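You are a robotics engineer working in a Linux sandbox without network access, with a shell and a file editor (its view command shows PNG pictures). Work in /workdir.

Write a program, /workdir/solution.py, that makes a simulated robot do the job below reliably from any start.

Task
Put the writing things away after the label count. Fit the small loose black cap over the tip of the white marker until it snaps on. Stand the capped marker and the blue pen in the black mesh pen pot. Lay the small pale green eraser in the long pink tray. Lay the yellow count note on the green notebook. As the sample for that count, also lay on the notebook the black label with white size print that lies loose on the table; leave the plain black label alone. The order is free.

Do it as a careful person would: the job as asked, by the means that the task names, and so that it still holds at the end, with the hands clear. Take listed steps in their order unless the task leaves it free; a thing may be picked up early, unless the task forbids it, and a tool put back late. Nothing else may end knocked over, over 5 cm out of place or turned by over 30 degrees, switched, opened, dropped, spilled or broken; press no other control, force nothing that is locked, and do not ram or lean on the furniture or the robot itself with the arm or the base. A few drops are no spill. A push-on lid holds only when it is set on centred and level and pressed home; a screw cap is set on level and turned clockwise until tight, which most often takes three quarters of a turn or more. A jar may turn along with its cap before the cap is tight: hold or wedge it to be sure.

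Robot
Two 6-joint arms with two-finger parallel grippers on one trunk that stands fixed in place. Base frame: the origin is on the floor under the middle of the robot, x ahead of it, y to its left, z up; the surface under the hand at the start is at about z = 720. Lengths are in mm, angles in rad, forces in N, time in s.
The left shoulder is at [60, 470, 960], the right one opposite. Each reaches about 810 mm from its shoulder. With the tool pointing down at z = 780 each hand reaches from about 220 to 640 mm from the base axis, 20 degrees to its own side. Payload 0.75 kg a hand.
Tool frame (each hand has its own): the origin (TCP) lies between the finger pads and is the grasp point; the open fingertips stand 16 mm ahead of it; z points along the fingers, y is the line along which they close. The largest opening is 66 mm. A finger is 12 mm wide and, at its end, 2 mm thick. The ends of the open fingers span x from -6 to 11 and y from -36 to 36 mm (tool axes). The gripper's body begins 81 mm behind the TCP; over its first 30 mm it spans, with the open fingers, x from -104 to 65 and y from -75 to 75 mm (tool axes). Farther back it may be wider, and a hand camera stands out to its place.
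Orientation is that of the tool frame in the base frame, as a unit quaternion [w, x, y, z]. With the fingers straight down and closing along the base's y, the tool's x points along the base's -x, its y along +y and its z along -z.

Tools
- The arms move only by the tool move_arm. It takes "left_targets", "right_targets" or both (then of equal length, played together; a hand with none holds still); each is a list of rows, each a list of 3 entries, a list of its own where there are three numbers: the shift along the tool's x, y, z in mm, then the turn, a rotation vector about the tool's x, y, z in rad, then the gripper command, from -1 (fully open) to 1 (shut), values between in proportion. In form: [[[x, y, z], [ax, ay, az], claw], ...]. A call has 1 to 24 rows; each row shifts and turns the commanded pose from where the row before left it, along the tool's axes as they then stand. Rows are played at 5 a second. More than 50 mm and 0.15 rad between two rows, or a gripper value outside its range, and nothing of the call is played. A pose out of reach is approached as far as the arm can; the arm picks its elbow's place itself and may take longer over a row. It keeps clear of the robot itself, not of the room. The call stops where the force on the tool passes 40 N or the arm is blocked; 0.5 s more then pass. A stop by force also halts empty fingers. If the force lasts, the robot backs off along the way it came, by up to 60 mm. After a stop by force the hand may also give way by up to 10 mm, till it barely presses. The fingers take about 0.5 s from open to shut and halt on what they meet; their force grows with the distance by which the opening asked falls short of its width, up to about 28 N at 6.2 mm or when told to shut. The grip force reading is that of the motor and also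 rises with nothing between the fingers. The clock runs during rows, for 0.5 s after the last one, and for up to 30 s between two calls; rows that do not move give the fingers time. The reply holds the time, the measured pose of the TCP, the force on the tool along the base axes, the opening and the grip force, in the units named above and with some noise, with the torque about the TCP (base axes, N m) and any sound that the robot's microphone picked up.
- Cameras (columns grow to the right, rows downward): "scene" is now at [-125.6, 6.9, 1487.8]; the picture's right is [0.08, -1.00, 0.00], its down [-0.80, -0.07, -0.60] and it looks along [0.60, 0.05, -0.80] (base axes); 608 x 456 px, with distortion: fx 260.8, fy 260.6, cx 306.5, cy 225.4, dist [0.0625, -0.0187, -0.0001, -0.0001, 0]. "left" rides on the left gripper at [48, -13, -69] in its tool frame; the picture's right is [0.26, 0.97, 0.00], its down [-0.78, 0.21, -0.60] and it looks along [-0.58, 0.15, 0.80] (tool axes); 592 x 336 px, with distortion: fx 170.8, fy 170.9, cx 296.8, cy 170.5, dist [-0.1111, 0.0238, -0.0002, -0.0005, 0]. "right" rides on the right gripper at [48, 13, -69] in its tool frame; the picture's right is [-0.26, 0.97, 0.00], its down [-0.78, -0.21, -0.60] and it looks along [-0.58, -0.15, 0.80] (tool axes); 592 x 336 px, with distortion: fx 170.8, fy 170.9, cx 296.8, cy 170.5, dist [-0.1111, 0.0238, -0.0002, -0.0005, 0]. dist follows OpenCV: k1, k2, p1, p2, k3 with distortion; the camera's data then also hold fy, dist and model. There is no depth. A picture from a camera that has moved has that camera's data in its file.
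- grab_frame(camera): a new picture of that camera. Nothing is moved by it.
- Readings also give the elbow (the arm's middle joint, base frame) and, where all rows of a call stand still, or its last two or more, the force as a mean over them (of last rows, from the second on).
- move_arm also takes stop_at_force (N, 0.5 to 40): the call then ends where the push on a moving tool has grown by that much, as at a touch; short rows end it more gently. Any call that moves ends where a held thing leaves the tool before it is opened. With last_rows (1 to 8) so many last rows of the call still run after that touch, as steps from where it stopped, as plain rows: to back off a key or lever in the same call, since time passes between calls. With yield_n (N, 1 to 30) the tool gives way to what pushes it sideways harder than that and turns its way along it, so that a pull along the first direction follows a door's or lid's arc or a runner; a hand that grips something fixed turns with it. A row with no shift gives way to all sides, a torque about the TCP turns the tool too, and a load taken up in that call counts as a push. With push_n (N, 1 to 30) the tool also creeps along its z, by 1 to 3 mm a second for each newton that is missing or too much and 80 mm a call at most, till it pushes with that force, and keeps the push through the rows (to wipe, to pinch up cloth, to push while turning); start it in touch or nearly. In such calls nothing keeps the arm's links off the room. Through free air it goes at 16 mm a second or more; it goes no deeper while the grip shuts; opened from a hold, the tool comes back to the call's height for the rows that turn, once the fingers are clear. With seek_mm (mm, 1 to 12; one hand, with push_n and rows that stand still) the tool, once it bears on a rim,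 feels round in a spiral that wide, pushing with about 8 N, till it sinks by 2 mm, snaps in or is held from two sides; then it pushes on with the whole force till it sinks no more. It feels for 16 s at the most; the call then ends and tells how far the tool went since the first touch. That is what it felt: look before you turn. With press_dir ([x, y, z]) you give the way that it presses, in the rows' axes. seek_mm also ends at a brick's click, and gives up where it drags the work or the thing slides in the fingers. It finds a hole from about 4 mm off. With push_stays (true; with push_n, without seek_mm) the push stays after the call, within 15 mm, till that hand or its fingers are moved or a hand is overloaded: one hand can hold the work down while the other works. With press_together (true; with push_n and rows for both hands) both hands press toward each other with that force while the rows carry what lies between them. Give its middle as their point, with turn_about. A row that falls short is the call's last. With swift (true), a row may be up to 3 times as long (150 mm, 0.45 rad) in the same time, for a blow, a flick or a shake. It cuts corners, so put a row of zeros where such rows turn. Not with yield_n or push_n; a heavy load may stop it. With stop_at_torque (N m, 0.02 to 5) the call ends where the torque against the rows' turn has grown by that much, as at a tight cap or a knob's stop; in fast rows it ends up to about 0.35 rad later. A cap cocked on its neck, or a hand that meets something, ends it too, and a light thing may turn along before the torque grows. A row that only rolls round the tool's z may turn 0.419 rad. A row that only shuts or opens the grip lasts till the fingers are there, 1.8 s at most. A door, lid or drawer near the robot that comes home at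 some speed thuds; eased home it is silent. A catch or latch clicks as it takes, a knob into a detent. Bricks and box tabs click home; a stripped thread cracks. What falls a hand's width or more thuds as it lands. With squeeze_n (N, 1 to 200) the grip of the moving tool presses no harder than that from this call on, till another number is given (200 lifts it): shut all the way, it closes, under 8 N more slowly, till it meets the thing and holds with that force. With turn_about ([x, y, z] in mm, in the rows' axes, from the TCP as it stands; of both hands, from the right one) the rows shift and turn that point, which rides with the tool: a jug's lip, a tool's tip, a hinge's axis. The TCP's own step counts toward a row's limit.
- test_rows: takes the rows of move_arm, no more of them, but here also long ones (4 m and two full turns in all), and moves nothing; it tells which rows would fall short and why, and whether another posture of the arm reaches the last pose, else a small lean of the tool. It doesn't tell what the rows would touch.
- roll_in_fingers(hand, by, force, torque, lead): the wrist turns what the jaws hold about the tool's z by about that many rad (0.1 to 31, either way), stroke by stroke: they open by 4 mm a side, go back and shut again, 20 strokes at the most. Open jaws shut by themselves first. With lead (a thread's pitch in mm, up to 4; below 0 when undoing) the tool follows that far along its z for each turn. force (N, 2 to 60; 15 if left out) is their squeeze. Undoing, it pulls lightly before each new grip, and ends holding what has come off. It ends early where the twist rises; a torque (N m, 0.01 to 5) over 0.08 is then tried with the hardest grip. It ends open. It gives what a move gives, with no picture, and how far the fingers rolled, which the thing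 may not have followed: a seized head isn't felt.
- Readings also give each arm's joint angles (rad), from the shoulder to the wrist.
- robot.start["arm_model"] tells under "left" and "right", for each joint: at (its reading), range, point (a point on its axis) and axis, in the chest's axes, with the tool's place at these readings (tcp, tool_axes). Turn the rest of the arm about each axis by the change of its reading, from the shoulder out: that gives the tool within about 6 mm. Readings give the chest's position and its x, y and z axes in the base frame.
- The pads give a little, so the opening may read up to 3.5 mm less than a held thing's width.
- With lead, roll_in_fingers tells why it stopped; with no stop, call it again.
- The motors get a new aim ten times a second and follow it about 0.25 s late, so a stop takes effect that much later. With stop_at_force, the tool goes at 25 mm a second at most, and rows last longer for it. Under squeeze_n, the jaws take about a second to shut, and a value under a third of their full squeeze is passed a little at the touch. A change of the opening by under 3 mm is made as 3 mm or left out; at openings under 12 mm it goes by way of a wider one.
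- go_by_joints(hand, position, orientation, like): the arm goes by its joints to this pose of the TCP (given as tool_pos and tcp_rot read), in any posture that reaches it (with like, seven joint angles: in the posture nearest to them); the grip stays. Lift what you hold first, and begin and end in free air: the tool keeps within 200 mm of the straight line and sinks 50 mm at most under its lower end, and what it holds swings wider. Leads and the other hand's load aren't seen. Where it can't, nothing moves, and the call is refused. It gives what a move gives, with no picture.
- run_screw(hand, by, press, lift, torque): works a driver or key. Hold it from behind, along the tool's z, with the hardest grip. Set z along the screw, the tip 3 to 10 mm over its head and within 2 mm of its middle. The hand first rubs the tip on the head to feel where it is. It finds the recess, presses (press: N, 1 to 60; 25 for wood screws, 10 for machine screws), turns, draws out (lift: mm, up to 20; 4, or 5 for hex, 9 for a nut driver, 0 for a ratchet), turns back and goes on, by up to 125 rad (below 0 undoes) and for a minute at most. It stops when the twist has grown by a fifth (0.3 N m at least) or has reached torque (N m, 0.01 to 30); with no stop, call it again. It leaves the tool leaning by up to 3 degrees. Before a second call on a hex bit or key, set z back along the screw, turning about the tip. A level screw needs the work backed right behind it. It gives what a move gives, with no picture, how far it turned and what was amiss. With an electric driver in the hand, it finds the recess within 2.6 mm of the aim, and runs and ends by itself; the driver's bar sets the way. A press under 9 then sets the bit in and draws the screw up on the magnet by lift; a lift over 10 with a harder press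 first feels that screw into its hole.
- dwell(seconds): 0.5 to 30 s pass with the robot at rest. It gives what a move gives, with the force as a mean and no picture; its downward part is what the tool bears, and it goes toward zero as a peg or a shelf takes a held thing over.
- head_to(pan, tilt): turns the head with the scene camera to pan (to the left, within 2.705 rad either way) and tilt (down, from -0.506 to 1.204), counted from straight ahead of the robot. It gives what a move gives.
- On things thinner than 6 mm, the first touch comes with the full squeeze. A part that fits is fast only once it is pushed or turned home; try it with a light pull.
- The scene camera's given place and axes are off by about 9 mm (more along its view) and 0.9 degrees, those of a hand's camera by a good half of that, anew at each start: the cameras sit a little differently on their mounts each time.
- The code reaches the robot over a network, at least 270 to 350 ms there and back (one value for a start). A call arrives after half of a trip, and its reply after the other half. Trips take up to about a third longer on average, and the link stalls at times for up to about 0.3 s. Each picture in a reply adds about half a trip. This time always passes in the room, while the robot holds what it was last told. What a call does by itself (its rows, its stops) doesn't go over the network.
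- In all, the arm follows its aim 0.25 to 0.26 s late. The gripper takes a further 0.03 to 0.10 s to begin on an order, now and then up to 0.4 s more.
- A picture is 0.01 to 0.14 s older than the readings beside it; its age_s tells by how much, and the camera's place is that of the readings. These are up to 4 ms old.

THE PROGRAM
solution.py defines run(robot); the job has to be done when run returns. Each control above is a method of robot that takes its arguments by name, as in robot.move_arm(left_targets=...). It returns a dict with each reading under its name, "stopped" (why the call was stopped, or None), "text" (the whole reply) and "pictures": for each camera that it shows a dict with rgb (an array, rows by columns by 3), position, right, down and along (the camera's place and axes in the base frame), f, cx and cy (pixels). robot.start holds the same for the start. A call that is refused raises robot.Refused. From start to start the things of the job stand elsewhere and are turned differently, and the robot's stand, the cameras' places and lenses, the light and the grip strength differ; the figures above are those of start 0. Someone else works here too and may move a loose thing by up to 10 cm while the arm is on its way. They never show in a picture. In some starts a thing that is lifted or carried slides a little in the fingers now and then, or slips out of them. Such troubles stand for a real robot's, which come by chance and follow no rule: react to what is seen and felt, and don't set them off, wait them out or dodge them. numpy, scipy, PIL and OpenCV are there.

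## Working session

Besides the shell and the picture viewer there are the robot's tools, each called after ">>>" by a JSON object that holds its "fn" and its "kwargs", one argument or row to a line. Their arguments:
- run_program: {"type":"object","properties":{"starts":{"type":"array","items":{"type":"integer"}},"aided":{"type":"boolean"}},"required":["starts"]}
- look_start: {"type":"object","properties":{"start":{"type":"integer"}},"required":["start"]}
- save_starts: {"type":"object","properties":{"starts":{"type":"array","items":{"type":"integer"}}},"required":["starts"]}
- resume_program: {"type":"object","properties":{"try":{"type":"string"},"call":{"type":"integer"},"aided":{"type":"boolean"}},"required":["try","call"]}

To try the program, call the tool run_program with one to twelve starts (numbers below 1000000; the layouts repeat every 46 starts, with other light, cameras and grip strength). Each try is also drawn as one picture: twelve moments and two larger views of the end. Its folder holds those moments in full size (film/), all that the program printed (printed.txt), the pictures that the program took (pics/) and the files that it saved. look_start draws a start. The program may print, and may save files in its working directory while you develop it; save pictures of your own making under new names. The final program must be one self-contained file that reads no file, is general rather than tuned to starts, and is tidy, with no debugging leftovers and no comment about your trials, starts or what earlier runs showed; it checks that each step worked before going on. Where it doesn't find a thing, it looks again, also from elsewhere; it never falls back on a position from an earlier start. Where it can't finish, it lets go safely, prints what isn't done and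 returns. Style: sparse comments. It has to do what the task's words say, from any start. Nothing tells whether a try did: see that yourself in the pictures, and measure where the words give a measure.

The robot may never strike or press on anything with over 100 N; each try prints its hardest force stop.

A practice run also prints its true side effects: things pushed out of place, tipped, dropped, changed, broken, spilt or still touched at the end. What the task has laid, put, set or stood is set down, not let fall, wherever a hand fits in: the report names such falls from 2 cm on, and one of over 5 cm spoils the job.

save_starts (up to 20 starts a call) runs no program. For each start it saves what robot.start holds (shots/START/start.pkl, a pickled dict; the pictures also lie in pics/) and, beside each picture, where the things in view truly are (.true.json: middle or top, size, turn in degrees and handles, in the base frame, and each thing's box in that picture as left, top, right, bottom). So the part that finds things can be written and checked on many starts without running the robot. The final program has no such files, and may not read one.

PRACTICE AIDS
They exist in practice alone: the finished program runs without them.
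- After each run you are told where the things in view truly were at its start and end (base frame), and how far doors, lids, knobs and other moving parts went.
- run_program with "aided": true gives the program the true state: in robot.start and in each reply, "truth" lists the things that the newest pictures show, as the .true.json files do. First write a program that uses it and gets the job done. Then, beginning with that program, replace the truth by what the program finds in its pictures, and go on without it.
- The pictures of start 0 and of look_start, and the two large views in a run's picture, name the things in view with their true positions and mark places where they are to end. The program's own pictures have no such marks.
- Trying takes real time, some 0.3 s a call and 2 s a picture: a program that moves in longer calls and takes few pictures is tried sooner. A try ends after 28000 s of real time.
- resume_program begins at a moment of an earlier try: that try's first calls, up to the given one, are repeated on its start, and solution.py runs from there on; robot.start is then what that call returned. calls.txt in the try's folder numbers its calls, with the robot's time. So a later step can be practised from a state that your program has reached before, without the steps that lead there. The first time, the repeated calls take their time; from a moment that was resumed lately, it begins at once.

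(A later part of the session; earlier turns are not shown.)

```bash
cd /workdir; ls; wc -l src/*
```

```text
dev
pics
runs
shots
solution.py
src
start0
  195 src/p1_geo.py
  304 src/p2_arm.py
  165 src/p3_calib.py
  213 src/p4_things.py
  241 src/p5_desk.py
  643 src/p6_jobs.py
 1761 total
```

```bash
cd /workdir; cat src/p1_geo.py src/p2_arm.py
```

```text
"""Tidy the writing things after the label count.

Both arms are first calibrated against the table from their own pictures. All
poses are then true base-frame poses of the point between the fingertips.
"""
import collections
import contextlib
import copy
import functools
import itertools

import cv2
import numpy as np
from scipy.ndimage import map_coordinates
from scipy.optimize import least_squares
from scipy.spatial import cKDTree
from scipy.spatial.transform import Rotation

TABLE = 720.0
OPEN = 66.0
TIP = np.array([3.4, 0.0, 16.0])  # between the fingertips, in the tool frame
BODY = 97.0  # from the fingertips back to the gripper's body
X, Y, Z = np.eye(3)


class Trouble(Exception):
    """A step did not work out."""


class Blocked(Trouble):
    """A step is out of reach, or there is no room for it yet."""


# ---------------------------------------------------------------- geometry

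def norm(v):
    return float(np.linalg.norm(v))


def unit(v):
    return np.asarray(v, float) / max(norm(v), 1e-9)


def rot(v):
    return cv2.Rodrigues(np.asarray(v, float))[0]


def rotvec(R):
    return Rotation.from_matrix(R).as_rotvec()


def heading(angle):
    return np.array([np.cos(angle), np.sin(angle), 0.0])


def bearing(v):
    return float(np.arctan2(v[1], v[0]))


def level(v):
    return np.array([v[0], v[1], 0.0])


def at_height(p, z):
    return np.array([p[0], p[1], z], float)


def downward(yaw=0.0, lean=0.0, toward=0.0):
    """Fingers down, turned by yaw, then leaning to point toward a bearing."""
    return rot(lean * np.cross(heading(toward), Z)) @ rot(yaw * Z) @ np.diag([-1.0, 1.0, -1.0])


def frame(x, z):
    """Axes with the first along x and the last as near to z as can be."""
    y = unit(np.cross(z, x))
    return np.c_[unit(x), y, np.cross(unit(x), y)]


def corners(xs, ys, zs):
    return np.array(list(itertools.product(xs, ys, zs)), float)


def ramp(x, low, high):
    return np.clip((x - low) / (high - low), 0, 1)


def turn_onto(a, b):
    axis = np.cross(a, b)
    return rot(unit(axis) * np.arctan2(norm(axis), np.dot(a, b)))


class View:
    """A picture with its camera's lens and pose."""

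    def __init__(self, pic):
        self.rgb = pic["rgb"]
        self.p = np.array(pic["position"], float)
        u, _, vt = np.linalg.svd(np.array([pic["right"], pic["down"], pic["along"]], float).T)
        self.R = u @ vt
        self.f = np.array([pic["f"], pic.get("fy", pic["f"])], float)
        self.c = np.array([pic["cx"], pic["cy"]], float)
        self.dist = np.array(pic.get("dist", np.zeros(5)), float)
        self.clear = np.ones(self.rgb.shape[:2], np.uint8)

    def within(self, p, R):
        """The same picture, with its pose told in another frame."""
        view = copy.copy(self)
        view.p, view.R, view.colours, view.light = R.T @ (self.p - p), R.T @ self.R, self.colours, self.light
        return view

    def distort(self, n):
        k1, k2, p1, p2, k3 = self.dist
        x, y = n[..., 0], n[..., 1]
        r2 = x * x + y * y
        g = 1 + np.minimum(r2, 6) * (k1 + np.minimum(r2, 6) * (k2 + np.minimum(r2, 6) * k3))
        return np.stack([x * g + 2 * p1 * x * y + p2 * (r2 + 2 * x * x),
                         y * g + p1 * (r2 + 2 * y * y) + 2 * p2 * x * y], -1)

    def project(self, points):
        q = (np.asarray(points, float) - self.p) @ self.R
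        n = np.clip(q[..., :2] / np.maximum(q[..., 2:], 1e-3), -20, 20)
        return self.distort(n) * self.f + self.c

    def ray(self, uv):
        t = (np.asarray(uv, float) - self.c) / self.f
        n = t.copy()
        for _ in range(20):
            n += 0.8 * (t - self.distort(n))
        return np.concatenate([n, np.ones_like(n[..., :1])], -1) @ self.R.T

    def sample(self, points, image=None, how=cv2.INTER_LINEAR):
        uv = self.project(points).astype(np.float32)
        return cv2.remap(self.rgb if image is None else image, uv[..., 0], uv[..., 1], how)

    def sees(self, points):
        return self.sample(points, self.clear, cv2.INTER_NEAREST) > 0

    def hide(self, pieces):
        """Mask what these convex bodies cover."""
        covered = np.zeros_like(self.clear)
        for piece in pieces:
            piece = piece[(piece - self.p) @ self.R[:, 2] > 5]
            if len(piece) > 2:
                outline = cv2.convexHull(np.clip(self.project(piece), -9999, 9999).astype(np.int32))
                cv2.fillConvexPoly(covered, outline, 1)
        self.clear[grow(covered, 2)] = 0

    def light(self):
        """The picture, smoothed, in units of the wood's brightness."""
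        rgb = cv2.GaussianBlur(self.rgb.astype(np.float32), (0, 0), 0.7)
        wood = rgb[woody(rgb)][:, 0]
        return rgb / np.float32(np.clip(np.percentile(wood, 65), 110, 210) if len(wood) > 500 else 155)

    def colours(self):
        """How well each pixel fits each colour."""
        r, g, b = np.moveaxis(self.light + np.float32(0.02), -1, 0)
        u, v = np.log(g / r), np.log(b / g)
        dark = ramp(np.maximum(r, b) - 0.5 * np.clip(u, -0.5, 0), 0.66, 0.46)
        grey = ramp(u + v, -0.85, -0.5) * ramp(u, -0.5, -0.36) * ramp(g, 0.85, 0.62)
        return {"white": ramp(u, -0.26, -0.14) * ramp(u, 0.12, 0.04) * ramp(v, -0.36, -0.2) * ramp(g, 0.45, 0.65),
                "yellow": ramp(u, -0.38, -0.26) * ramp(u, 0.2, 0.08) * ramp(v, -0.5, -0.8),
                "green": ramp(u, 0.08, 0.22) * ramp(v, -0.18, -0.3),
                "teal": ramp(u, 0.2, 0.35) * ramp(v, -0.3, -0.2) * ramp(v, 0.2, 0.1),
                "mint": ramp(u, -0.06, 0.07) * ramp(u, 0.38, 0.28) * ramp(v, -0.36, -0.24)
                * ramp(v, 0.15, 0.05) * ramp(g, 0.4, 0.6),
                "blue": ramp(u, -0.25, -0.05) * ramp(v, 0.08, 0.25),
                "pink": ramp(u, -0.45, -0.62) * ramp(v, -0.15, 0.05),
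                "black": np.maximum(dark, grey) * ramp(u, 0.3, 0.15),
                "wood": ramp(u, -0.2, -0.32) * ramp(v, -0.15, -0.3) * ramp(r, 0.2, 0.35)}


def woody(rgb):
    r, g, b = np.moveaxis(rgb.astype(np.float32), -1, 0)
    return (r > 1.17 * g + 3) & (g > 1.06 * b) & (r > 35)


def grid(x0, x1, y0, y1, step, z=TABLE):
    x, y = np.meshgrid(np.arange(x0, x1, step), np.arange(y0, y1, step), indexing="ij")
    return np.stack([x, y, np.full(x.shape, float(z))], -1)


def disc(radius):
    return cv2.getStructuringElement(cv2.MORPH_ELLIPSE, (2 * int(radius) + 1,) * 2)


def grow(mask, radius):
    return cv2.dilate(mask.astype(np.uint8), disc(radius)) > 0


def shrink(mask, radius):
    return cv2.erode(mask.astype(np.uint8), disc(radius)) > 0


# ---------------------------------------------------------------- arms

def finger_pieces(width, length=BODY):
    """Corners of convex pieces of both fingers, in the fingertip frame."""
    cuts = [b for b in (0, 15, 30, 45, 60, BODY) if b <= length]
    return [np.array([[x, side * (width / 2 + min(y, 42)), -b] for b in ends
                      for x in (-5.1 - 0.33 * b, 5.1 + 0.21 * b)
                      for y in (0.09 * b, 1 + 0.42 * b + 1.1 * max(0, b - 30))])
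            for side in (-1, 1) for ends in zip(cuts, cuts[1:])]


def hand_pieces(width):
    """Fingers, camera, rail, motor and wrist."""
    return finger_pieces(width) + [corners((20, 62), (-28, 28), (-78, -135)),
                                   corners((-33, 15), (-76, 76), (-BODY, -150)),
                                   corners((-119, -30), (-28, 28), (-BODY, -185)),
                                   corners((-55, 50), (-50, 50), (-135, -240))]


@functools.lru_cache(None)
def hand_points(width):
    """Points spread through the hand, in the fingertip frame."""
    cloud = []
    for piece in hand_pieces(width):
        t = np.linspace(0, 1, 3 if np.ptp(piece, axis=0).max() < 70 else 6)
        mix = np.c_[1 - t, t]
        cloud.append(np.einsum("ai,bj,ck,ijkd->abcd", mix, mix, mix, piece.reshape(2, 2, 2, 3)).reshape(-1, 3))
    return np.vstack(cloud)


class Arm:
    """Kinematics, error model and motion of one arm."""

    # joint offsets, shift and turn of the base and of the tool, sag of four joints
    SPREAD = np.r_[[0.03] * 6, [3.0] * 3, [0.01] * 3, [1.0] * 3, [0.008] * 3, 0.002, 0.003, 0.01, 0.01]
    # how far a joint trails its aim, going up and going down
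    FRICTION = [[0.002, 0.011, 0.006, 0.002, 0.003, 0.002], [-0.002, -0.028, -0.008, -0.002, -0.003, -0.002]]
    STIFFNESS = np.array([200.0, 160.0, 200.0, 80.0, 80.0, 80.0])  # N m / rad

    def __init__(self, robot, side):
        self.robot, self.side = robot, side
        self.sign = 1 if side == "left" else -1
        model = robot.start["arm_model"][side]
        point, at = np.array(model["point"]), np.array(model["at"])
        self.shoulder = point[1] + robot.start["chest position"]
        upper = point[3] - point[1]
        self.links = norm(upper), norm(point[5] - point[3]), norm(np.array(model["tcp"]) - point[5])
        self.bend = np.arctan2(upper[:2] @ heading(-self.sign * at[0])[:2], upper[2]) - at[1]
        self.limits = np.array(model["range"])[[0, 1, 3, 4, 5, 6]]
        self.errors = np.zeros(len(self.SPREAD))
        self.senses = np.array([-self.sign, 1, 1, -self.sign, 1, -self.sign])
        self.snapped = False
        self.take(robot.start)
        self.aim, self.goal = self.q.copy(), self.q.copy()
        self.drive, self.offset, self.lead = np.zeros(6), np.zeros(6), np.array(self.FRICTION)
        self.opening, self.load = self.width, None
        view = View(robot.start["pictures"][side])
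        p, R = self.forward(self.q)
        self.given_mount = R.T @ (view.p - p), R.T @ view.R
        self.mount = self.given_mount[0] - TIP, self.given_mount[1]

    def take(self, reply):
        q = np.array(reply[self.side + "_joint angles"])[[0, 1, 3, 4, 5, 6]] * self.senses
        p = self.forward(q)[0]
        J = np.array([self.forward(q + 1e-4 * step)[0] - p for step in np.eye(6)]).T / 1e-4
        self.q = q + np.linalg.pinv(J) @ (reply[self.side + "_tool_pos"] - p)
        self.width = reply[self.side + "_grip_width"]
        self.grip = reply[self.side + "_grasp_force"]
        self.force = np.array(reply[self.side + "_force"])
        self.snapped |= "heard: snap" in reply["text"]
        self.reply = reply

    def forward(self, q):
        base = rot(q[0] * Z)
        fore = base @ rot((q[1] + q[2]) * Y)
        R = fore @ rot(q[3] * Z) @ rot(q[4] * Y) @ rot(q[5] * Z)
        upper = base @ [np.sin(q[1] + self.bend), 0, np.cos(q[1] + self.bend)]
        return self.shoulder + self.links[0] * upper + self.links[1] * fore[:, 2] + self.links[2] * R[:, 2], R

    def inverse(self, p, R, near=None):
        """Joints for a pose as the motors read it, and the reach left over."""
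        a, b, c = self.links
        w = p - c * R[:, 2] - self.shoulder
        d = min(norm(w), a + b - 1e-3)
        elbow = np.arccos(np.clip((d * d - a * a - b * b) / (2 * a * b), -1, 1))
        upper = np.arctan2(norm(w[:2]), w[2]) - np.arctan2(b * np.sin(elbow), a + b * np.cos(elbow))
        M = (rot(bearing(w) * Z) @ rot((upper + elbow) * Y)).T @ R
        wrist = np.array([np.arctan2(M[1, 2], M[0, 2]), np.arccos(np.clip(M[2, 2], -1, 1)),
                          np.arctan2(M[2, 1], -M[2, 0])])
        if near is not None:
            both = np.array([wrist, wrist * [1, -1, 1] + [np.pi, 0, np.pi]])
            both = (both - near[3:] + np.pi) % (2 * np.pi) - np.pi
            wrist = near[3:] + both[np.argmin(np.abs(both).sum(1))]
        return np.r_[bearing(w), upper - self.bend, elbow + self.bend, wrist], a + b - norm(w)

    def pose(self, q=None, errors=None):
        """True pose of the fingertips at these joint readings."""
        q = self.q if q is None else q
        e = self.errors if errors is None else errors
        fore = q[1] + q[2]
        hand = 0.9 * (np.sin(fore) * np.cos(q[4]) + np.cos(fore) * np.sin(q[4]) * np.cos(q[3]))
        load = np.array([7 * np.sin(q[1] + self.bend) + 4 * np.sin(fore) + hand, 4 * np.sin(fore) + hand,
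                         -0.9 * np.sin(fore) * np.sin(q[4]) * np.sin(q[3]),
                         0.9 * (np.sin(fore) * np.cos(q[4]) * np.cos(q[3]) + np.cos(fore) * np.sin(q[4]))])
        p, R = self.forward(q + e[:6] + np.r_[0, e[18:] * (load - [8, 4, 0, 0]), 0])
        B = rot(e[9:12])
        return self.shoulder + e[6:9] + B @ (p + R @ (TIP + e[12:15]) - self.shoulder), B @ R @ rot(e[15:18])

    def solve(self, p, R, near=None, spare=4.0):
        """Joint readings that truly put the fingertips at this pose, or None."""
        rp, rR = p - R @ TIP, R
        for _ in range(4):
            q, left = self.inverse(rp, rR, near)
            if left < -40:
                return None
            near = q
            (tp, tR), (fp, fR) = self.pose(q), self.forward(q)
            rR = R @ tR.T @ fR
            rp = p + R @ tR.T @ (fp - tp)
        q, left = self.inverse(rp, rR, near)
        inside = np.all(q > self.limits[:, 0] + 0.06) and np.all(q < self.limits[:, 1] - 0.06)
        return q if inside and left > spare and q[4] > 0.2 else None

    def camera(self, q=None, errors=None):
        p, R = self.pose(q, errors)
        return p + R @ self.mount[0], R @ self.mount[1]

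    def hold(self, thing):
        """Take this to be where the held thing is now."""
        p, R = self.pose()
        self.load = thing.at(R.T @ (thing.p - p), R.T @ thing.R)

    def held(self, q=None):
        p, R = self.pose(q)
        return self.load.at(p + R @ self.load.p, R @ self.load.R)

    def pose_for(self, thing):
        """Pose of the hand that puts its load there."""
        R = thing.R @ self.load.R.T
        return thing.p - R @ self.load.p, R

    def pieces(self):
        p, R = self.pose()
        return [p + piece @ R.T for piece in hand_pieces(self.width)]

    def look(self):
        view = View(self.robot.grab_frame(camera=self.side)["pictures"][self.side])
        R = view.R @ self.given_mount[1].T
        view.q = self.q = self.inverse(view.p - R @ self.given_mount[0], R, self.q)[0]
        view.arm, view.width = self, self.width
        self.locate(view)
        return view

    def locate(self, view):
        """Give a picture of this hand its true pose, and mask the fingers in it."""
        view.p, view.R = self.camera(view.q)
        p, R = self.pose(view.q)
        view.clear[:] = 1
        links = [corners((-30, -5), side * (view.width / 2 + np.array([6, y])), (-55, -85))
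                 for side in (-1, 1) for y in (40, 75)]
        view.hide([p + piece @ R.T for piece in finger_pieces(view.width, 60) + links])

    def rows(self, aims, openings):
        rows, (p, R) = [], self.forward(self.aim)
        for q, opening in zip(aims, openings):
            p1, R1 = self.forward(q)
            claw = float(np.clip(1 - 2 * opening / OPEN, -1, 1))
            rows.append([(R.T @ (p1 - p)).tolist(), rotvec(R.T @ R1).tolist(), claw])
            p, R = p1, R1
        return rows

    def send(self, aims, openings=None, **options):
        """Command these joint aims. Returns why the call stopped, if it did."""
        openings = [self.opening] * len(aims) if openings is None else openings
        self.opening = openings[-1]
        steps = [(q, opening) for before, aim, opening in zip([self.aim] + list(aims), aims, openings)
                 for q in self.between(before, aim, 48.0, 0.145)]
        for k in range(0, len(steps), 24):
            aims, openings = zip(*steps[k:k + 24])
            reply = self.robot.move_arm(**{self.side + "_targets": self.rows(aims, openings)}, **options)
            self.take(reply)
            self.aim = aims[-1].copy()
            why = reply["stopped"] or ("out of reach" if "out of reach" in reply["text"] else None)
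            if why:
                self.aim, self.drive = self.q.copy(), np.zeros(6)
                self.resync()
                return why
        return None

    def anchor(self):
        """Rows are relative: make sure, in free air, that they start from the aim that is assumed here."""
        p, R = self.forward(self.aim)
        turn = np.roll(Rotation.from_matrix(R).as_quat(), 1)
        with contextlib.suppress(self.robot.Refused):
            self.take(self.robot.go_by_joints(hand=self.side, position=p.tolist(), orientation=turn.tolist(),
                                              like=list(self.reply[self.side + "_joint angles"])))

    def resync(self):
        """Plan on from where the arm really is."""
        self.goal, self.offset = self.q.copy(), np.clip(self.aim - self.q, *self.lead[::-1])

    def follow(self, path, rest=1, push=None, **options):
        """Go along a path of joint vectors, leading each joint by its friction."""
        aims, before, start = [], self.goal, self.q.copy()
        for q in path:
            way = np.where(abs(q - before) > 0.0005, np.sign(q - before), self.drive)
            self.offset = np.where(way != self.drive, np.where(way > 0, *self.lead), self.offset)
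            self.drive, before = way, q
            aims.append(q + self.offset + (0 if push is None else self.leaning(push, q)))
        self.goal = path[-1].copy()
        why = self.send(aims + aims[-1:] * rest, **options)
        if push is None and not why:
            lag = np.clip(self.aim - self.q, -0.08, 0.08)
            known = ((self.q - start) * self.drive > 0.003) | ((self.goal - self.q) * self.drive > 0.001)
            self.offset = np.where(known, lag, self.offset)
            ways = np.array([self.drive > 0, self.drive < 0])
            self.lead = np.where(known & ways, lag, self.lead)
            self.lead[:, 3:] = np.where(known & ~ways, lag - self.drive * np.ptp(self.FRICTION, axis=0), self.lead)[:, 3:]
        return why

    def between(self, q0, q1, step=30.0, turn=0.115):
        for n in itertools.count(1):
            path = np.linspace(q0, q1, n + 1)
            poses = [self.forward(q) for q in path]
            if all(norm(a[0] - b[0]) < step and np.trace(a[1].T @ b[1]) > 1 + 2 * np.cos(turn)
                   for a, b in zip(poses, poses[1:])):
                return list(path[1:])

    def straight(self, p, R=None, step=25.0, start=None):
        """Joint path along a straight line, or None."""
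        q = self.goal if start is None else start
        p0, R0 = self.pose(q)
        turn = rotvec(R0.T @ (R0 if R is None else R))
        n = int(max(norm(p - p0) / step, norm(turn) / 0.09)) + 1
        path = []
        for t in np.arange(1, n + 1) / n:
            q = self.solve(p0 + t * (p - p0), R0 @ rot(t * turn), q, spare=0.5)
            if q is None:
                return None
            path.append(q)
        return path

    def line(self, p, R=None, step=25.0, **options):
        path = self.straight(np.asarray(p, float), R, step)
        if path is None:
            raise Trouble(f"the {self.side} hand can't reach")
        return self.follow(path, **options)

    def jacobian(self, q):
        p, R = self.pose(q)
        moved = [self.pose(q + 1e-4 * step) for step in np.eye(6)]
        return np.array([np.r_[p1 - p, rotvec(R1 @ R.T)] for p1, R1 in moved]).T / 1e-4

    def settle(self, within=0.8, tries=4, slack=Z, roll=0.03):
        """Nudge the fingertips onto the goal, sparing the joints that stick most."""
        goal = self.goal.copy()
        p1, R1 = self.pose(goal)
        care = np.eye(6) * ([1.0] * 3 + [45.0] * 3)
        care[:3, :3] -= 0.7 * np.outer(slack, slack)
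        care[3:, 3:] += (1.2 / roll - 45) * np.outer(R1[:, 0], R1[:, 0])
        for k in range(tries + 1):
            p, R = self.pose()
            miss = care @ np.r_[p1 - p, rotvec(R1 @ R.T)]
            if norm(miss[:3]) < within and norm(miss[3:]) < 1.2 or k == tries:
                break
            J, options = care @ self.jacobian(self.q), []
            for used in itertools.product((0, 1), repeat=3):
                used = np.r_[used, 1, 1, 1]
                step = np.linalg.solve((J * used).T @ (J * used) + 200 * np.eye(6), (J * used).T @ miss)
                turning = used[:3] * np.where(step * self.drive < 0, 1, 0.1)[:3]
                options.append((norm(J @ step - miss) + turning @ [0.3, 3.0, 1.2], len(options), step))
            step = min(options)[2]
            step[abs(step) < 0.0012] = 0
            self.goal, self.offset = self.q.copy(), self.aim - self.q
            if self.follow([self.q + step]):
                return False
        self.goal, self.offset = goal, self.aim - goal
        return norm(miss[:3]) < 2 * within

    def leaning(self, force, q):
        """Change of the joint aims that pushes with this force and moves nothing."""
        return self.jacobian(q)[:3].T @ force / 1000 / self.STIFFNESS

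    def press(self, force, steps=3, **options):
        step = self.leaning(force, self.q)
        return self.send([self.aim + step * min(k / steps, 1) for k in range(1, steps + 2)], **options)

    def lift_off(self, height=8.0):
        """Rise by the shoulder alone, so that nothing drags while it sticks."""
        rise = np.array([0, -1, 0, 0, 0.5, 0]) * height / norm((self.pose()[0] - self.shoulder)[:2])
        self.goal = self.q.copy()
        self.offset = np.where(np.arange(6) == 1, self.aim - self.q, np.clip(self.aim - self.q, *self.lead[::-1]))
        for _ in range(4):
            z = self.pose()[0][2]
            why = self.follow([self.goal + rise * k / 3 for k in (1, 2, 3)])
            self.goal = self.q.copy()
            if why or self.pose()[0][2] > z + 0.4 * height:
                return why

    def fingers(self, opening, steps=1, rest=2, **options):
        openings = list(np.linspace(min(self.width, OPEN), opening, steps + 1)[1:]) + [opening] * rest
        return self.send([self.aim] * len(openings), openings, **options)
```

```bash
cd /workdir; cat src/p3_calib.py src/p4_things.py
```

```text
# ---------------------------------------------------------------- calibration

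def finger_edges(width):
    """Straight silhouette edges of the fingers, in the fingertip frame."""
    for side in (-1, 1):
        def back(b):
            return np.array([-5.1 - 0.33 * b, side * (width / 2 + 0.09 * b), -b])

        def front(b):
            return np.array([5.1 + 0.21 * b, side * (width / 2 + 0.44 + 0.42 * b), -b])
        yield np.linspace(back(2), back(40), 16), -side
        yield np.linspace([-3.5, side * width / 2, 0], [3.5, side * width / 2, 0], 8), side
        yield np.linspace(front(4), front(24), 12), side


def fit_mount(arm, views):
    """Find where the camera sits relative to the fingertips, from their outline."""
    image = np.mean([v.rgb[..., 0].astype(np.float32) - 0.5 * v.rgb[..., 2] for v in views], 0)
    image = cv2.GaussianBlur(image, (0, 0), 0.7)
    lens = View(arm.robot.start["pictures"][arm.side])
    p0, R0 = arm.given_mount[0] - TIP, arm.given_mount[1]
    edges = list(finger_edges(np.mean([v.width for v in views])))

    def outline(x):
        lens.p, lens.R = p0 + x[:3], rot(x[3:]) @ R0
        points, normals = [], []
        for edge, side in edges:
            uv = lens.project(edge)
            t = np.gradient(uv, axis=0)
            points.append(uv)
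            normals.append(side * np.c_[t[:, 1], -t[:, 0]] / np.linalg.norm(t, axis=1)[:, None])
        return np.vstack(points), np.vstack(normals)

    def brightness(uv):
        return map_coordinates(image, [uv[..., 1], uv[..., 0]], order=1)

    def contrast(x):
        uv, n = outline(np.r_[x, 0, 0, 0])
        return np.sum(brightness(uv + 3 * n) - brightness(uv - 3 * n))

    x = np.r_[max(itertools.product(np.arange(-12, 13, 2), np.arange(-12, 13, 2), np.arange(-21, 22, 3)),
                  key=contrast), 0.0, 0.0, 0.0]
    for reach in (5, 3, 2):
        uv, n = outline(x)
        probe = uv[:, None] + np.arange(-reach, reach + 0.1, 0.1)[None, :, None] * n[:, None]
        rise = brightness(probe + 0.6 * n[:, None]) - brightness(probe - 0.6 * n[:, None])
        seen = probe[np.arange(len(uv)), rise.argmax(1)]

        def misfit(x):
            uv, n = outline(x)
            return np.r_[((uv - seen) * n).sum(1), x[3:] / 0.012]
        x = least_squares(misfit, x, loss="cauchy", f_scale=reach / 4).x
    arm.mount = p0 + x[:3], rot(x[3:]) @ R0


def table_texture(view, points, step):
    """Band-passed top view of the table, and where it can be trusted."""
    rgb = view.sample(points)
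    smooth = cv2.GaussianBlur(rgb, (0, 0), 1).astype(np.float32)
    wood = woody(smooth)
    ok = view.sees(points) & (view.p[2] - TABLE > 0.42 * np.linalg.norm(points - view.p, axis=-1))
    if step < 2.5:
        wood |= smooth[..., 1] > 2 * smooth[..., 2] + 40
        raised = (smooth[..., 2] > smooth[..., 0] + 15) | (smooth.min(-1) > 1.3 * np.median(smooth[wood & ok][:, 0]))
        raised = grow(shrink(raised, 2 / step), 14 / step)
        ok &= shrink(grow(wood & ok, 9 / step), 12 / step) & ~raised
    weight = ok.astype(np.float32)
    log = np.log(rgb.astype(np.float32) + 15) * weight[..., None]

    def blurred(sigma):
        return cv2.GaussianBlur(log, (0, 0), sigma) / (cv2.GaussianBlur(weight, (0, 0), sigma)[..., None] + 1e-4)
    if step < 2:
        return (blurred(0.9) - blurred(4))[..., :2].mean(-1) * weight, ok, wood
    return (blurred(0.9) - blurred(8)) * weight[..., None], ok, wood


def match_views(views, step, half, reach, least):
    """Pairs of rays that see the same patch of the table."""
    points = grid(130, 680, -540, 420, step)
    maps = [table_texture(v, points, step) for v in views]
    size = (2 * half + 1,) * 2
    usable = [(cv2.blur(ok.astype(np.float32), size) > 0.97) & (cv2.blur(wood.astype(np.float32), size) > 0.4)
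              & (step > 2 or hasattr(v, "arm")) for v, (_, ok, wood) in zip(views, maps)]
    rng, pairs, m = np.random.default_rng(0), [], half + reach
    for a, b in itertools.product(range(m, points.shape[0] - m, half), range(m, points.shape[1] - m, half)):
        seen = list(rng.permutation([k for k, u in enumerate(usable) if u[a, b]]))
        for i, j in zip(seen, seen[1:] + seen[:1]):
            patch = maps[i][0][a - half:a + half + 1, b - half:b + half + 1]
            if i == j or (step > 2.5 and patch.std() < 0.08):
                continue
            s = cv2.matchTemplate(maps[j][0][a - m:a + m + 1, b - m:b + m + 1], patch, cv2.TM_CCOEFF_NORMED)
            _, top, _, (v, u) = cv2.minMaxLoc(s)
            if top < least or not (0 < u < 2 * reach and 0 < v < 2 * reach):
                continue
            s = s[u - 1:u + 2, v - 1:v + 2].astype(float)
            mixed = (s[2, 0] + s[0, 2] - s[2, 2] - s[0, 0]) / 4
            curve = np.array([[2 * top - s[2, 1] - s[0, 1], mixed], [mixed, 2 * top - s[1, 2] - s[1, 0]]])
            sharp, axes = np.linalg.eigh(curve)
            if sharp[0] > 1e-4:
                fine = np.clip(np.linalg.solve(curve, [(s[2, 1] - s[0, 1]) / 2, (s[1, 2] - s[1, 0]) / 2]), -1, 1)
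                there = points[a, b] + step * np.r_[fine + [u - reach, v - reach], 0]
                weight = (axes * np.sqrt(sharp / (1.02 - top))) @ axes.T / step * (1 if step > 2 else 3)
                pairs.append((i, j, (points[a, b] - views[i].p) @ views[i].R,
                              (there - views[j].p) @ views[j].R, weight))
    return [np.array(column) for column in zip(*pairs)]


def table_hits(p, R, rays):
    """Where camera rays meet the table, and how that changes with the camera's pose."""
    d = np.einsum("nij,nj->ni", R, rays)
    v = d * ((TABLE - p[:, 2]) / d[:, 2])[:, None]
    change = np.concatenate([np.tile(np.eye(3), (len(v), 1, 1)),
                             np.stack([np.cross(axis, v) for axis in np.eye(3)], -1)], -1)
    return (p + v)[:, :2], change[:, :2] - (d[:, :2] / d[:, 2:])[:, :, None] * change[:, 2:]


def calibrate(arms, views):
    """Fit both arms' errors and the head camera's pose so that all pictures of the table agree."""
    n, k = len(views), len(Arm.SPREAD)
    fixed = [(v.p, v.R) for v in views]
    own = [[0.35] * 3 + [0.0012] * 3 if hasattr(v, "arm") else [9.0] * 3 + [0.015] * 3 for v in views]
    spread = np.r_[Arm.SPREAD, Arm.SPREAD, np.ravel(own)]
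    x = np.r_[arms[0].errors, arms[1].errors, np.zeros(6 * n)]

    def place():
        chain = np.zeros((6 * n, len(x)))
        chain[:, 2 * k:] = np.eye(6 * n)
        for i, view in enumerate(views):
            p, R = fixed[i]
            if hasattr(view, "arm"):
                first = k * arms.index(view.arm)
                p, R = view.arm.camera(view.q, x[first:first + k])
                for j in range(k):
                    p1, R1 = view.arm.camera(view.q, x[first:first + k] + 1e-4 * np.eye(k)[j])
                    chain[6 * i:6 * i + 6, first + j] = np.r_[p1 - p, cv2.Rodrigues(R1 @ R.T)[0].ravel()] / 1e-4
            shift = x[2 * k + 6 * i:2 * k + 6 * i + 6]
            view.p, view.R = p + shift[:3], rot(shift[3:]) @ R
        return chain

    place()
    for stage in ((3, 10, 16, 0.6), (3, 10, 7, 0.6), (2.1, 10, 5, 0.6), (1.3, 13, 5, 0.5), (1.1, 14, 3, 0.5)):
        pairs = match_views(views, *stage)
        if not pairs or len(pairs[0]) < 40:
            raise Trouble("too little of the table was seen")
        i, j, ray_i, ray_j, weight = pairs
        for _ in range(12):
            chain = place()
            p, R = np.array([v.p for v in views]), np.array([v.R for v in views])
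            (hit_i, d_i), (hit_j, d_j) = table_hits(p[i], R[i], ray_i), table_hits(p[j], R[j], ray_j)
            r = np.einsum("nab,nb->na", weight, hit_i - hit_j)
            size = np.linalg.norm(r, axis=1)
            scale = max(1.0, 1.5 * np.median(size))
            w = 1 / np.sqrt(scale ** 2 + size ** 2)
            J = np.zeros((len(i), 2, n, 6))
            J[np.arange(len(i)), :, i], J[np.arange(len(i)), :, j] = weight @ d_i, -weight @ d_j
            for m in (i, j):  # lowering the cameras must not pass for a better fit
                J[np.arange(len(i)), :, m, 2] -= r / (p[i, 2] + p[j, 2] - 2 * TABLE)[:, None]
            J = (J * w[:, None, None, None]).reshape(-1, 6 * n)
            x = x - np.linalg.solve(chain.T @ (J.T @ J) @ chain + np.diag(spread ** -2.0),
                                    chain.T @ (J.T @ (r * w[:, None]).ravel()) + x / spread ** 2)
        place()
    arms[0].errors, arms[1].errors = x[:k], x[k:2 * k]
    return float(np.median(size)), len(size)


# ---------------------------------------------------------------- things

def rod(colour, *profile):
    """A round part along x, from pairs of place and radius."""
    ring = np.linspace(0, 2 * np.pi, 24, endpoint=False)
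    return colour, np.array([[x, r * np.cos(a), r * np.sin(a)] for x, r in profile for a in ring])


def block(colour, *size):
    return colour, corners(*[(-s / 2, s / 2) for s in size])


SHAPES = {
    "marker": [rod("white", (-64.5, 6.7), (38, 6.7)), rod("white", (38, 5.3), (47, 5.3), (57, 3.2)),
               rod("black", (57, 1.8), (64.5, 0.9))],
    "capped marker": [rod("white", (-64.5, 6.7), (38, 6.7)), rod("black", (38, 7), (71, 7))],
    "pen": [rod("blue", (-19, 4.8), (60, 4.8)), rod("black", (-56, 4.8), (-19, 4.8)),
            rod("white", (-71, 0.8), (-56, 3.8)), rod("white", (60, 2.3), (71, 2.3))],
    "cap": [rod("black", (-16.5, 7), (16.5, 7))],
    "pot": [rod("black", (-49, 40), (-43, 40)), rod("black", (46, 40), (49, 40))],
    "eraser": [block("mint", 23.5, 9.5, 7)],
    "note": [block("yellow", 45, 44, 0.6)],
    "label": [block("black", 25, 14, 0.6)],
    "notebook": [block("green", 150, 208, 13)],
    "tray": [block("pink", 420, 43, 11)],
}
FIXTURES = ("notebook", "tray", "pot")
# mixes of red, green and blue that drop at a part's edge
CONTRAST = {"white": (0, 0, 1), "yellow": (0, 1, -1), "green": (-1, 1, 0), "mint": (-0.6, 1, 0),
            "blue": (-0.6, 0, 1), "pink": (0, -1, 1), "black": (-0.6, -0.4, 0)}
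ON_TABLE = np.array([[15, 0, 0, 0, 0, 0], [0, 15, 0, 0, 0, 0], [0, 0, 0, 0, 0, 0.3]])


def outward(tangents):
    return tangents[:, ::-1] * [1, -1] / (np.linalg.norm(tangents, axis=1)[:, None] + 1e-9)


class Thing:
    """A body of convex parts at a pose."""

    def __init__(self, kind, p, R=np.eye(3), parts=None):
        self.kind, self.p, self.R = kind, np.asarray(p, float), R
        self.parts = parts or SHAPES[kind]
        points = np.vstack([points for _, points in self.parts])
        self.low, self.high = points.min(0), points.max(0)
        self.round, self.colour = len(points) > 8, self.parts[0][0]
        self.painted = np.vstack([points for colour, points in self.parts if colour == self.colour])
        self.match = self.score = 0.0

    @property
    def axis(self):
        return self.R[:, 0]

    @property
    def upright(self):
        return abs(self.axis[2]) > 0.9

    @property
    def merit(self):
        return self.match + 0.5 * self.score

    def at(self, p, R=None):
        return Thing(self.kind, p, self.R if R is None else R, self.parts)

    def along(self, x):
        return self.p + x * self.axis

    @property
    def bottom(self):
        return float(np.vstack(self.pieces())[:, 2].min())

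    def pieces(self):
        return [self.p + points @ self.R.T for _, points in self.parts]

    def distance(self, points):
        q = np.abs((points - self.p) @ self.R - (self.high + self.low) / 2)
        half = (self.high - self.low) / 2
        q = np.stack([q[..., 0], np.hypot(q[..., 1], q[..., 2])], -1) - half[:2] if self.round else q - half
        return np.linalg.norm(np.maximum(q, 0), axis=-1) + np.minimum(q.max(-1), 0)

    def outline(self, view):
        """Points of its silhouette in a view, with their outward normals and colours."""
        eye = (view.p - self.p) @ self.R
        facing = frame(np.clip(eye, self.low, self.high) - eye + 1e-6, (0.3, 0.5, 0.8))

        def flat(points):
            q = (points - eye) @ facing
            return np.float32(170 * q[:, 1:] / np.maximum(q[:, :1], 1e-3))

        hulls = [points[cv2.convexHull(flat(points), returnPoints=False).ravel()] for _, points in self.parts]
        for (colour, _), hull in zip(self.parts, hulls):
            ring = np.vstack([hull, hull[:1]])
            arc = np.r_[0, np.cumsum(np.linalg.norm(np.diff(ring, axis=0), axis=1))]
            local = np.stack([np.interp(np.linspace(0, arc[-1], 500), arc, c) for c in ring.T], -1)
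            here = view.project(self.p + local @ self.R.T)
            t = np.diff(here, axis=0)
            length = np.linalg.norm(t, axis=1) + 1e-9
            run = np.cumsum(length * np.all(abs(here[1:] - view.c) < view.c, 1))
            count = int(min(run[-1] / 2.5, 90))
            rows = np.searchsorted(run, (np.arange(count) + 0.5) * run[-1] / max(count, 1))
            beyond = flat(local[rows]) + outward(flat(local[rows + 1]) - flat(local[rows]))
            for (paint, _), other in zip(self.parts, hulls):
                nearer = norm(other.mean(0) - eye) < norm(hull.mean(0) - eye)
                if other is not hull and self.kind != "pot" and (paint == colour or nearer):
                    edge = flat(other)
                    free = np.array([cv2.pointPolygonTest(edge, spot, False) < 0 for spot in beyond.tolist()], bool)
                    rows, beyond = rows[free], beyond[free]
            yield colour, local[rows], here[rows], outward(t[rows])

    def edges(self, view, reach):
        """Its outline's points, where the view shows the edge for each, and how clearly."""
        found = []
        for colour, local, here, normals in self.outline(view):
            steps = np.arange(-reach, reach + 0.1, 0.25)
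            probe = (here[:, None] + steps[:, None] * normals[:, None]).astype(np.float32)
            if len(probe):
                def read(image, shift, how=cv2.INTER_LINEAR):
                    return cv2.remap(image, (probe + shift * normals[:, None]).astype(np.float32), None, how)
                drop = (read(view.light, -0.9) - read(view.light, 0.9)) @ CONTRAST[colour]
                clear = read(view.clear, 0, cv2.INTER_NEAREST) > 0
                drop *= clear * (0.3 + 0.7 * read(view.colours[colour], -1.8))
                best = np.argmax(drop * (1 - 0.4 * (steps / reach) ** 2), 1)
                rows = np.flatnonzero(clear[:, abs(steps) < 2.1].all(1))
                found.append((local[rows], probe[rows, best[rows]], normals[rows],
                              ramp(drop[rows, best[rows]], 0.015, 0.06)))
        return [np.concatenate(column) for column in zip(*found)] if found else None

    def fit(self, views, freedom=ON_TABLE, reaches=(6, 4, 2.5)):
        """The thing, moved onto its outline in the views. Rows of freedom are likely shifts and turns."""
        def moved(x):
            return self.at(self.p + (x @ freedom)[:3], rot((x @ freedom)[3:]) @ self.R)

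        def misses(x):
            p, R = self.p + (x @ freedom)[:3], rot((x @ freedom)[3:]) @ self.R
            return np.concatenate([((view.project(p + local @ R.T) - spots) * normals).sum(1)
                                   for view, (local, spots, normals, _) in seen])

        x = np.zeros(len(freedom))
        for reach in reaches:
            seen = [(view, e) for view in views if (e := moved(x).edges(view, reach)) and len(e[0])]
            if not seen:
                return self.at(self.p)
            clearly = np.concatenate([e[3] for _, e in seen])
            for _ in range(4):
                r = misses(x)
                J = np.array([misses(x + 0.01 * d) - r for d in np.eye(len(x))]).T / 0.01
                w = clearly / (1 + (3.5 * r / reach) ** 2)
                x = x - np.linalg.solve((J.T * w) @ J + np.eye(len(x)), (J.T * w) @ r + x)
        thing = moved(x)
        thing.match = float(np.sum(clearly * np.exp(-(misses(x) / 1.6) ** 2)) / max(len(clearly), 12))
        return thing

    def fit_either_way(self, views):
        """Like fit, but a lying stick is also tried end for end."""
        guesses = [self]
        if len(self.parts) > 1 and not self.upright:
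            ends = self.painted[:, 0].min() + self.painted[:, 0].max()
            guesses.append(self.at(self.along(ends), rot(np.pi * Z) @ self.R))
        return max((guess.fit(views) for guess in guesses), key=lambda thing: thing.match)


def box(xs, ys, zs):
    low, high = np.array([xs, ys, zs], float).T
    return Thing("box", (low + high) / 2, parts=[block("black", *(high - low))])


def top_view(views, points, colours, unseen=0.0):
    """Share of some colours at these points, the nearer and steeper views counting more."""
    total, weight = 1e-12 * unseen, 1e-12
    for view in views:
        rays = view.p - points
        w = view.sees(points) * np.maximum(rays[..., 2], 0) ** 3 / np.sum(rays * rays, -1) ** 2.25
        share = view.sample(points, np.max([view.colours[colour] for colour in colours], 0))
        total, weight = total + w * share, weight + w
    return (total / weight).astype(np.float32)


def search(model, views, area, step, others=()):
    """Places in an area where the model, turned about the vertical, shows its colour; the best first."""
    size = model.high[1] if model.upright else norm(model.high[:2] - model.low[:2]) / 2
    half = int((size + 9) / step)
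    bounds = np.add(area, np.array([-1, 1, -1, 1]) * half * step)
    layers = []
    for z in model.p[2] + (np.array([0.9, 0, -0.9]) * model.high[0] if model.upright else np.zeros(1)):
        points = grid(*bounds, step, z)
        taken = np.any([other.distance(points) < 3 for other in others], 0)
        layers.append(top_view(views, points, [model.colour]) * ~taken)
    ground = top_view(views, points, {"wood", "yellow", "pink", "green", "teal"} - {model.colour}, 0.8)
    ground[taken | (model.kind in FIXTURES)] = 1
    turns = np.linspace(0, np.pi, 1 if model.upright else int(np.clip(size / 1.7, 12, 48)), endpoint=False)
    scores = []
    for turn in turns:
        flat = (model.painted @ (rot(turn * Z) @ model.R).T)[:, 1::-1] / step + half
        body = np.zeros((2 * half + 1,) * 2, np.float32)
        cv2.fillConvexPoly(body, cv2.convexHull(np.int32(8 * flat)), 1, shift=3)
        rim = np.float32(grow(body, 8 / step) & ~grow(body, 2 / step))
        scores.append(cv2.filter2D(np.mean(layers, 0), -1, body / body.sum() - rim / rim.sum())
                      * ramp(cv2.filter2D(ground, -1, rim / rim.sum()), 0.45, 0.8))
    scores = np.array(scores)[:, half:-half, half:-half]
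    best, points = scores.max(0), points[half:-half, half:-half]
    for _ in range(4):
        i, j = np.unravel_index(best.argmax(), best.shape)
        yield float(best[i, j]), model.at(at_height(points[i, j], model.p[2]),
                                          rot(turns[scores[:, i, j].argmax()] * Z) @ model.R)
        best[np.linalg.norm(points - points[i, j], axis=-1) < 12 + size / 2] = -1


def resting(kind, floor=TABLE, upright=False):
    """A model of a thing as it rests on a surface."""
    thing = Thing(kind, np.zeros(3), frame(Z, X) if upright else np.eye(3))
    return thing.at((floor - thing.bottom) * Z)
```

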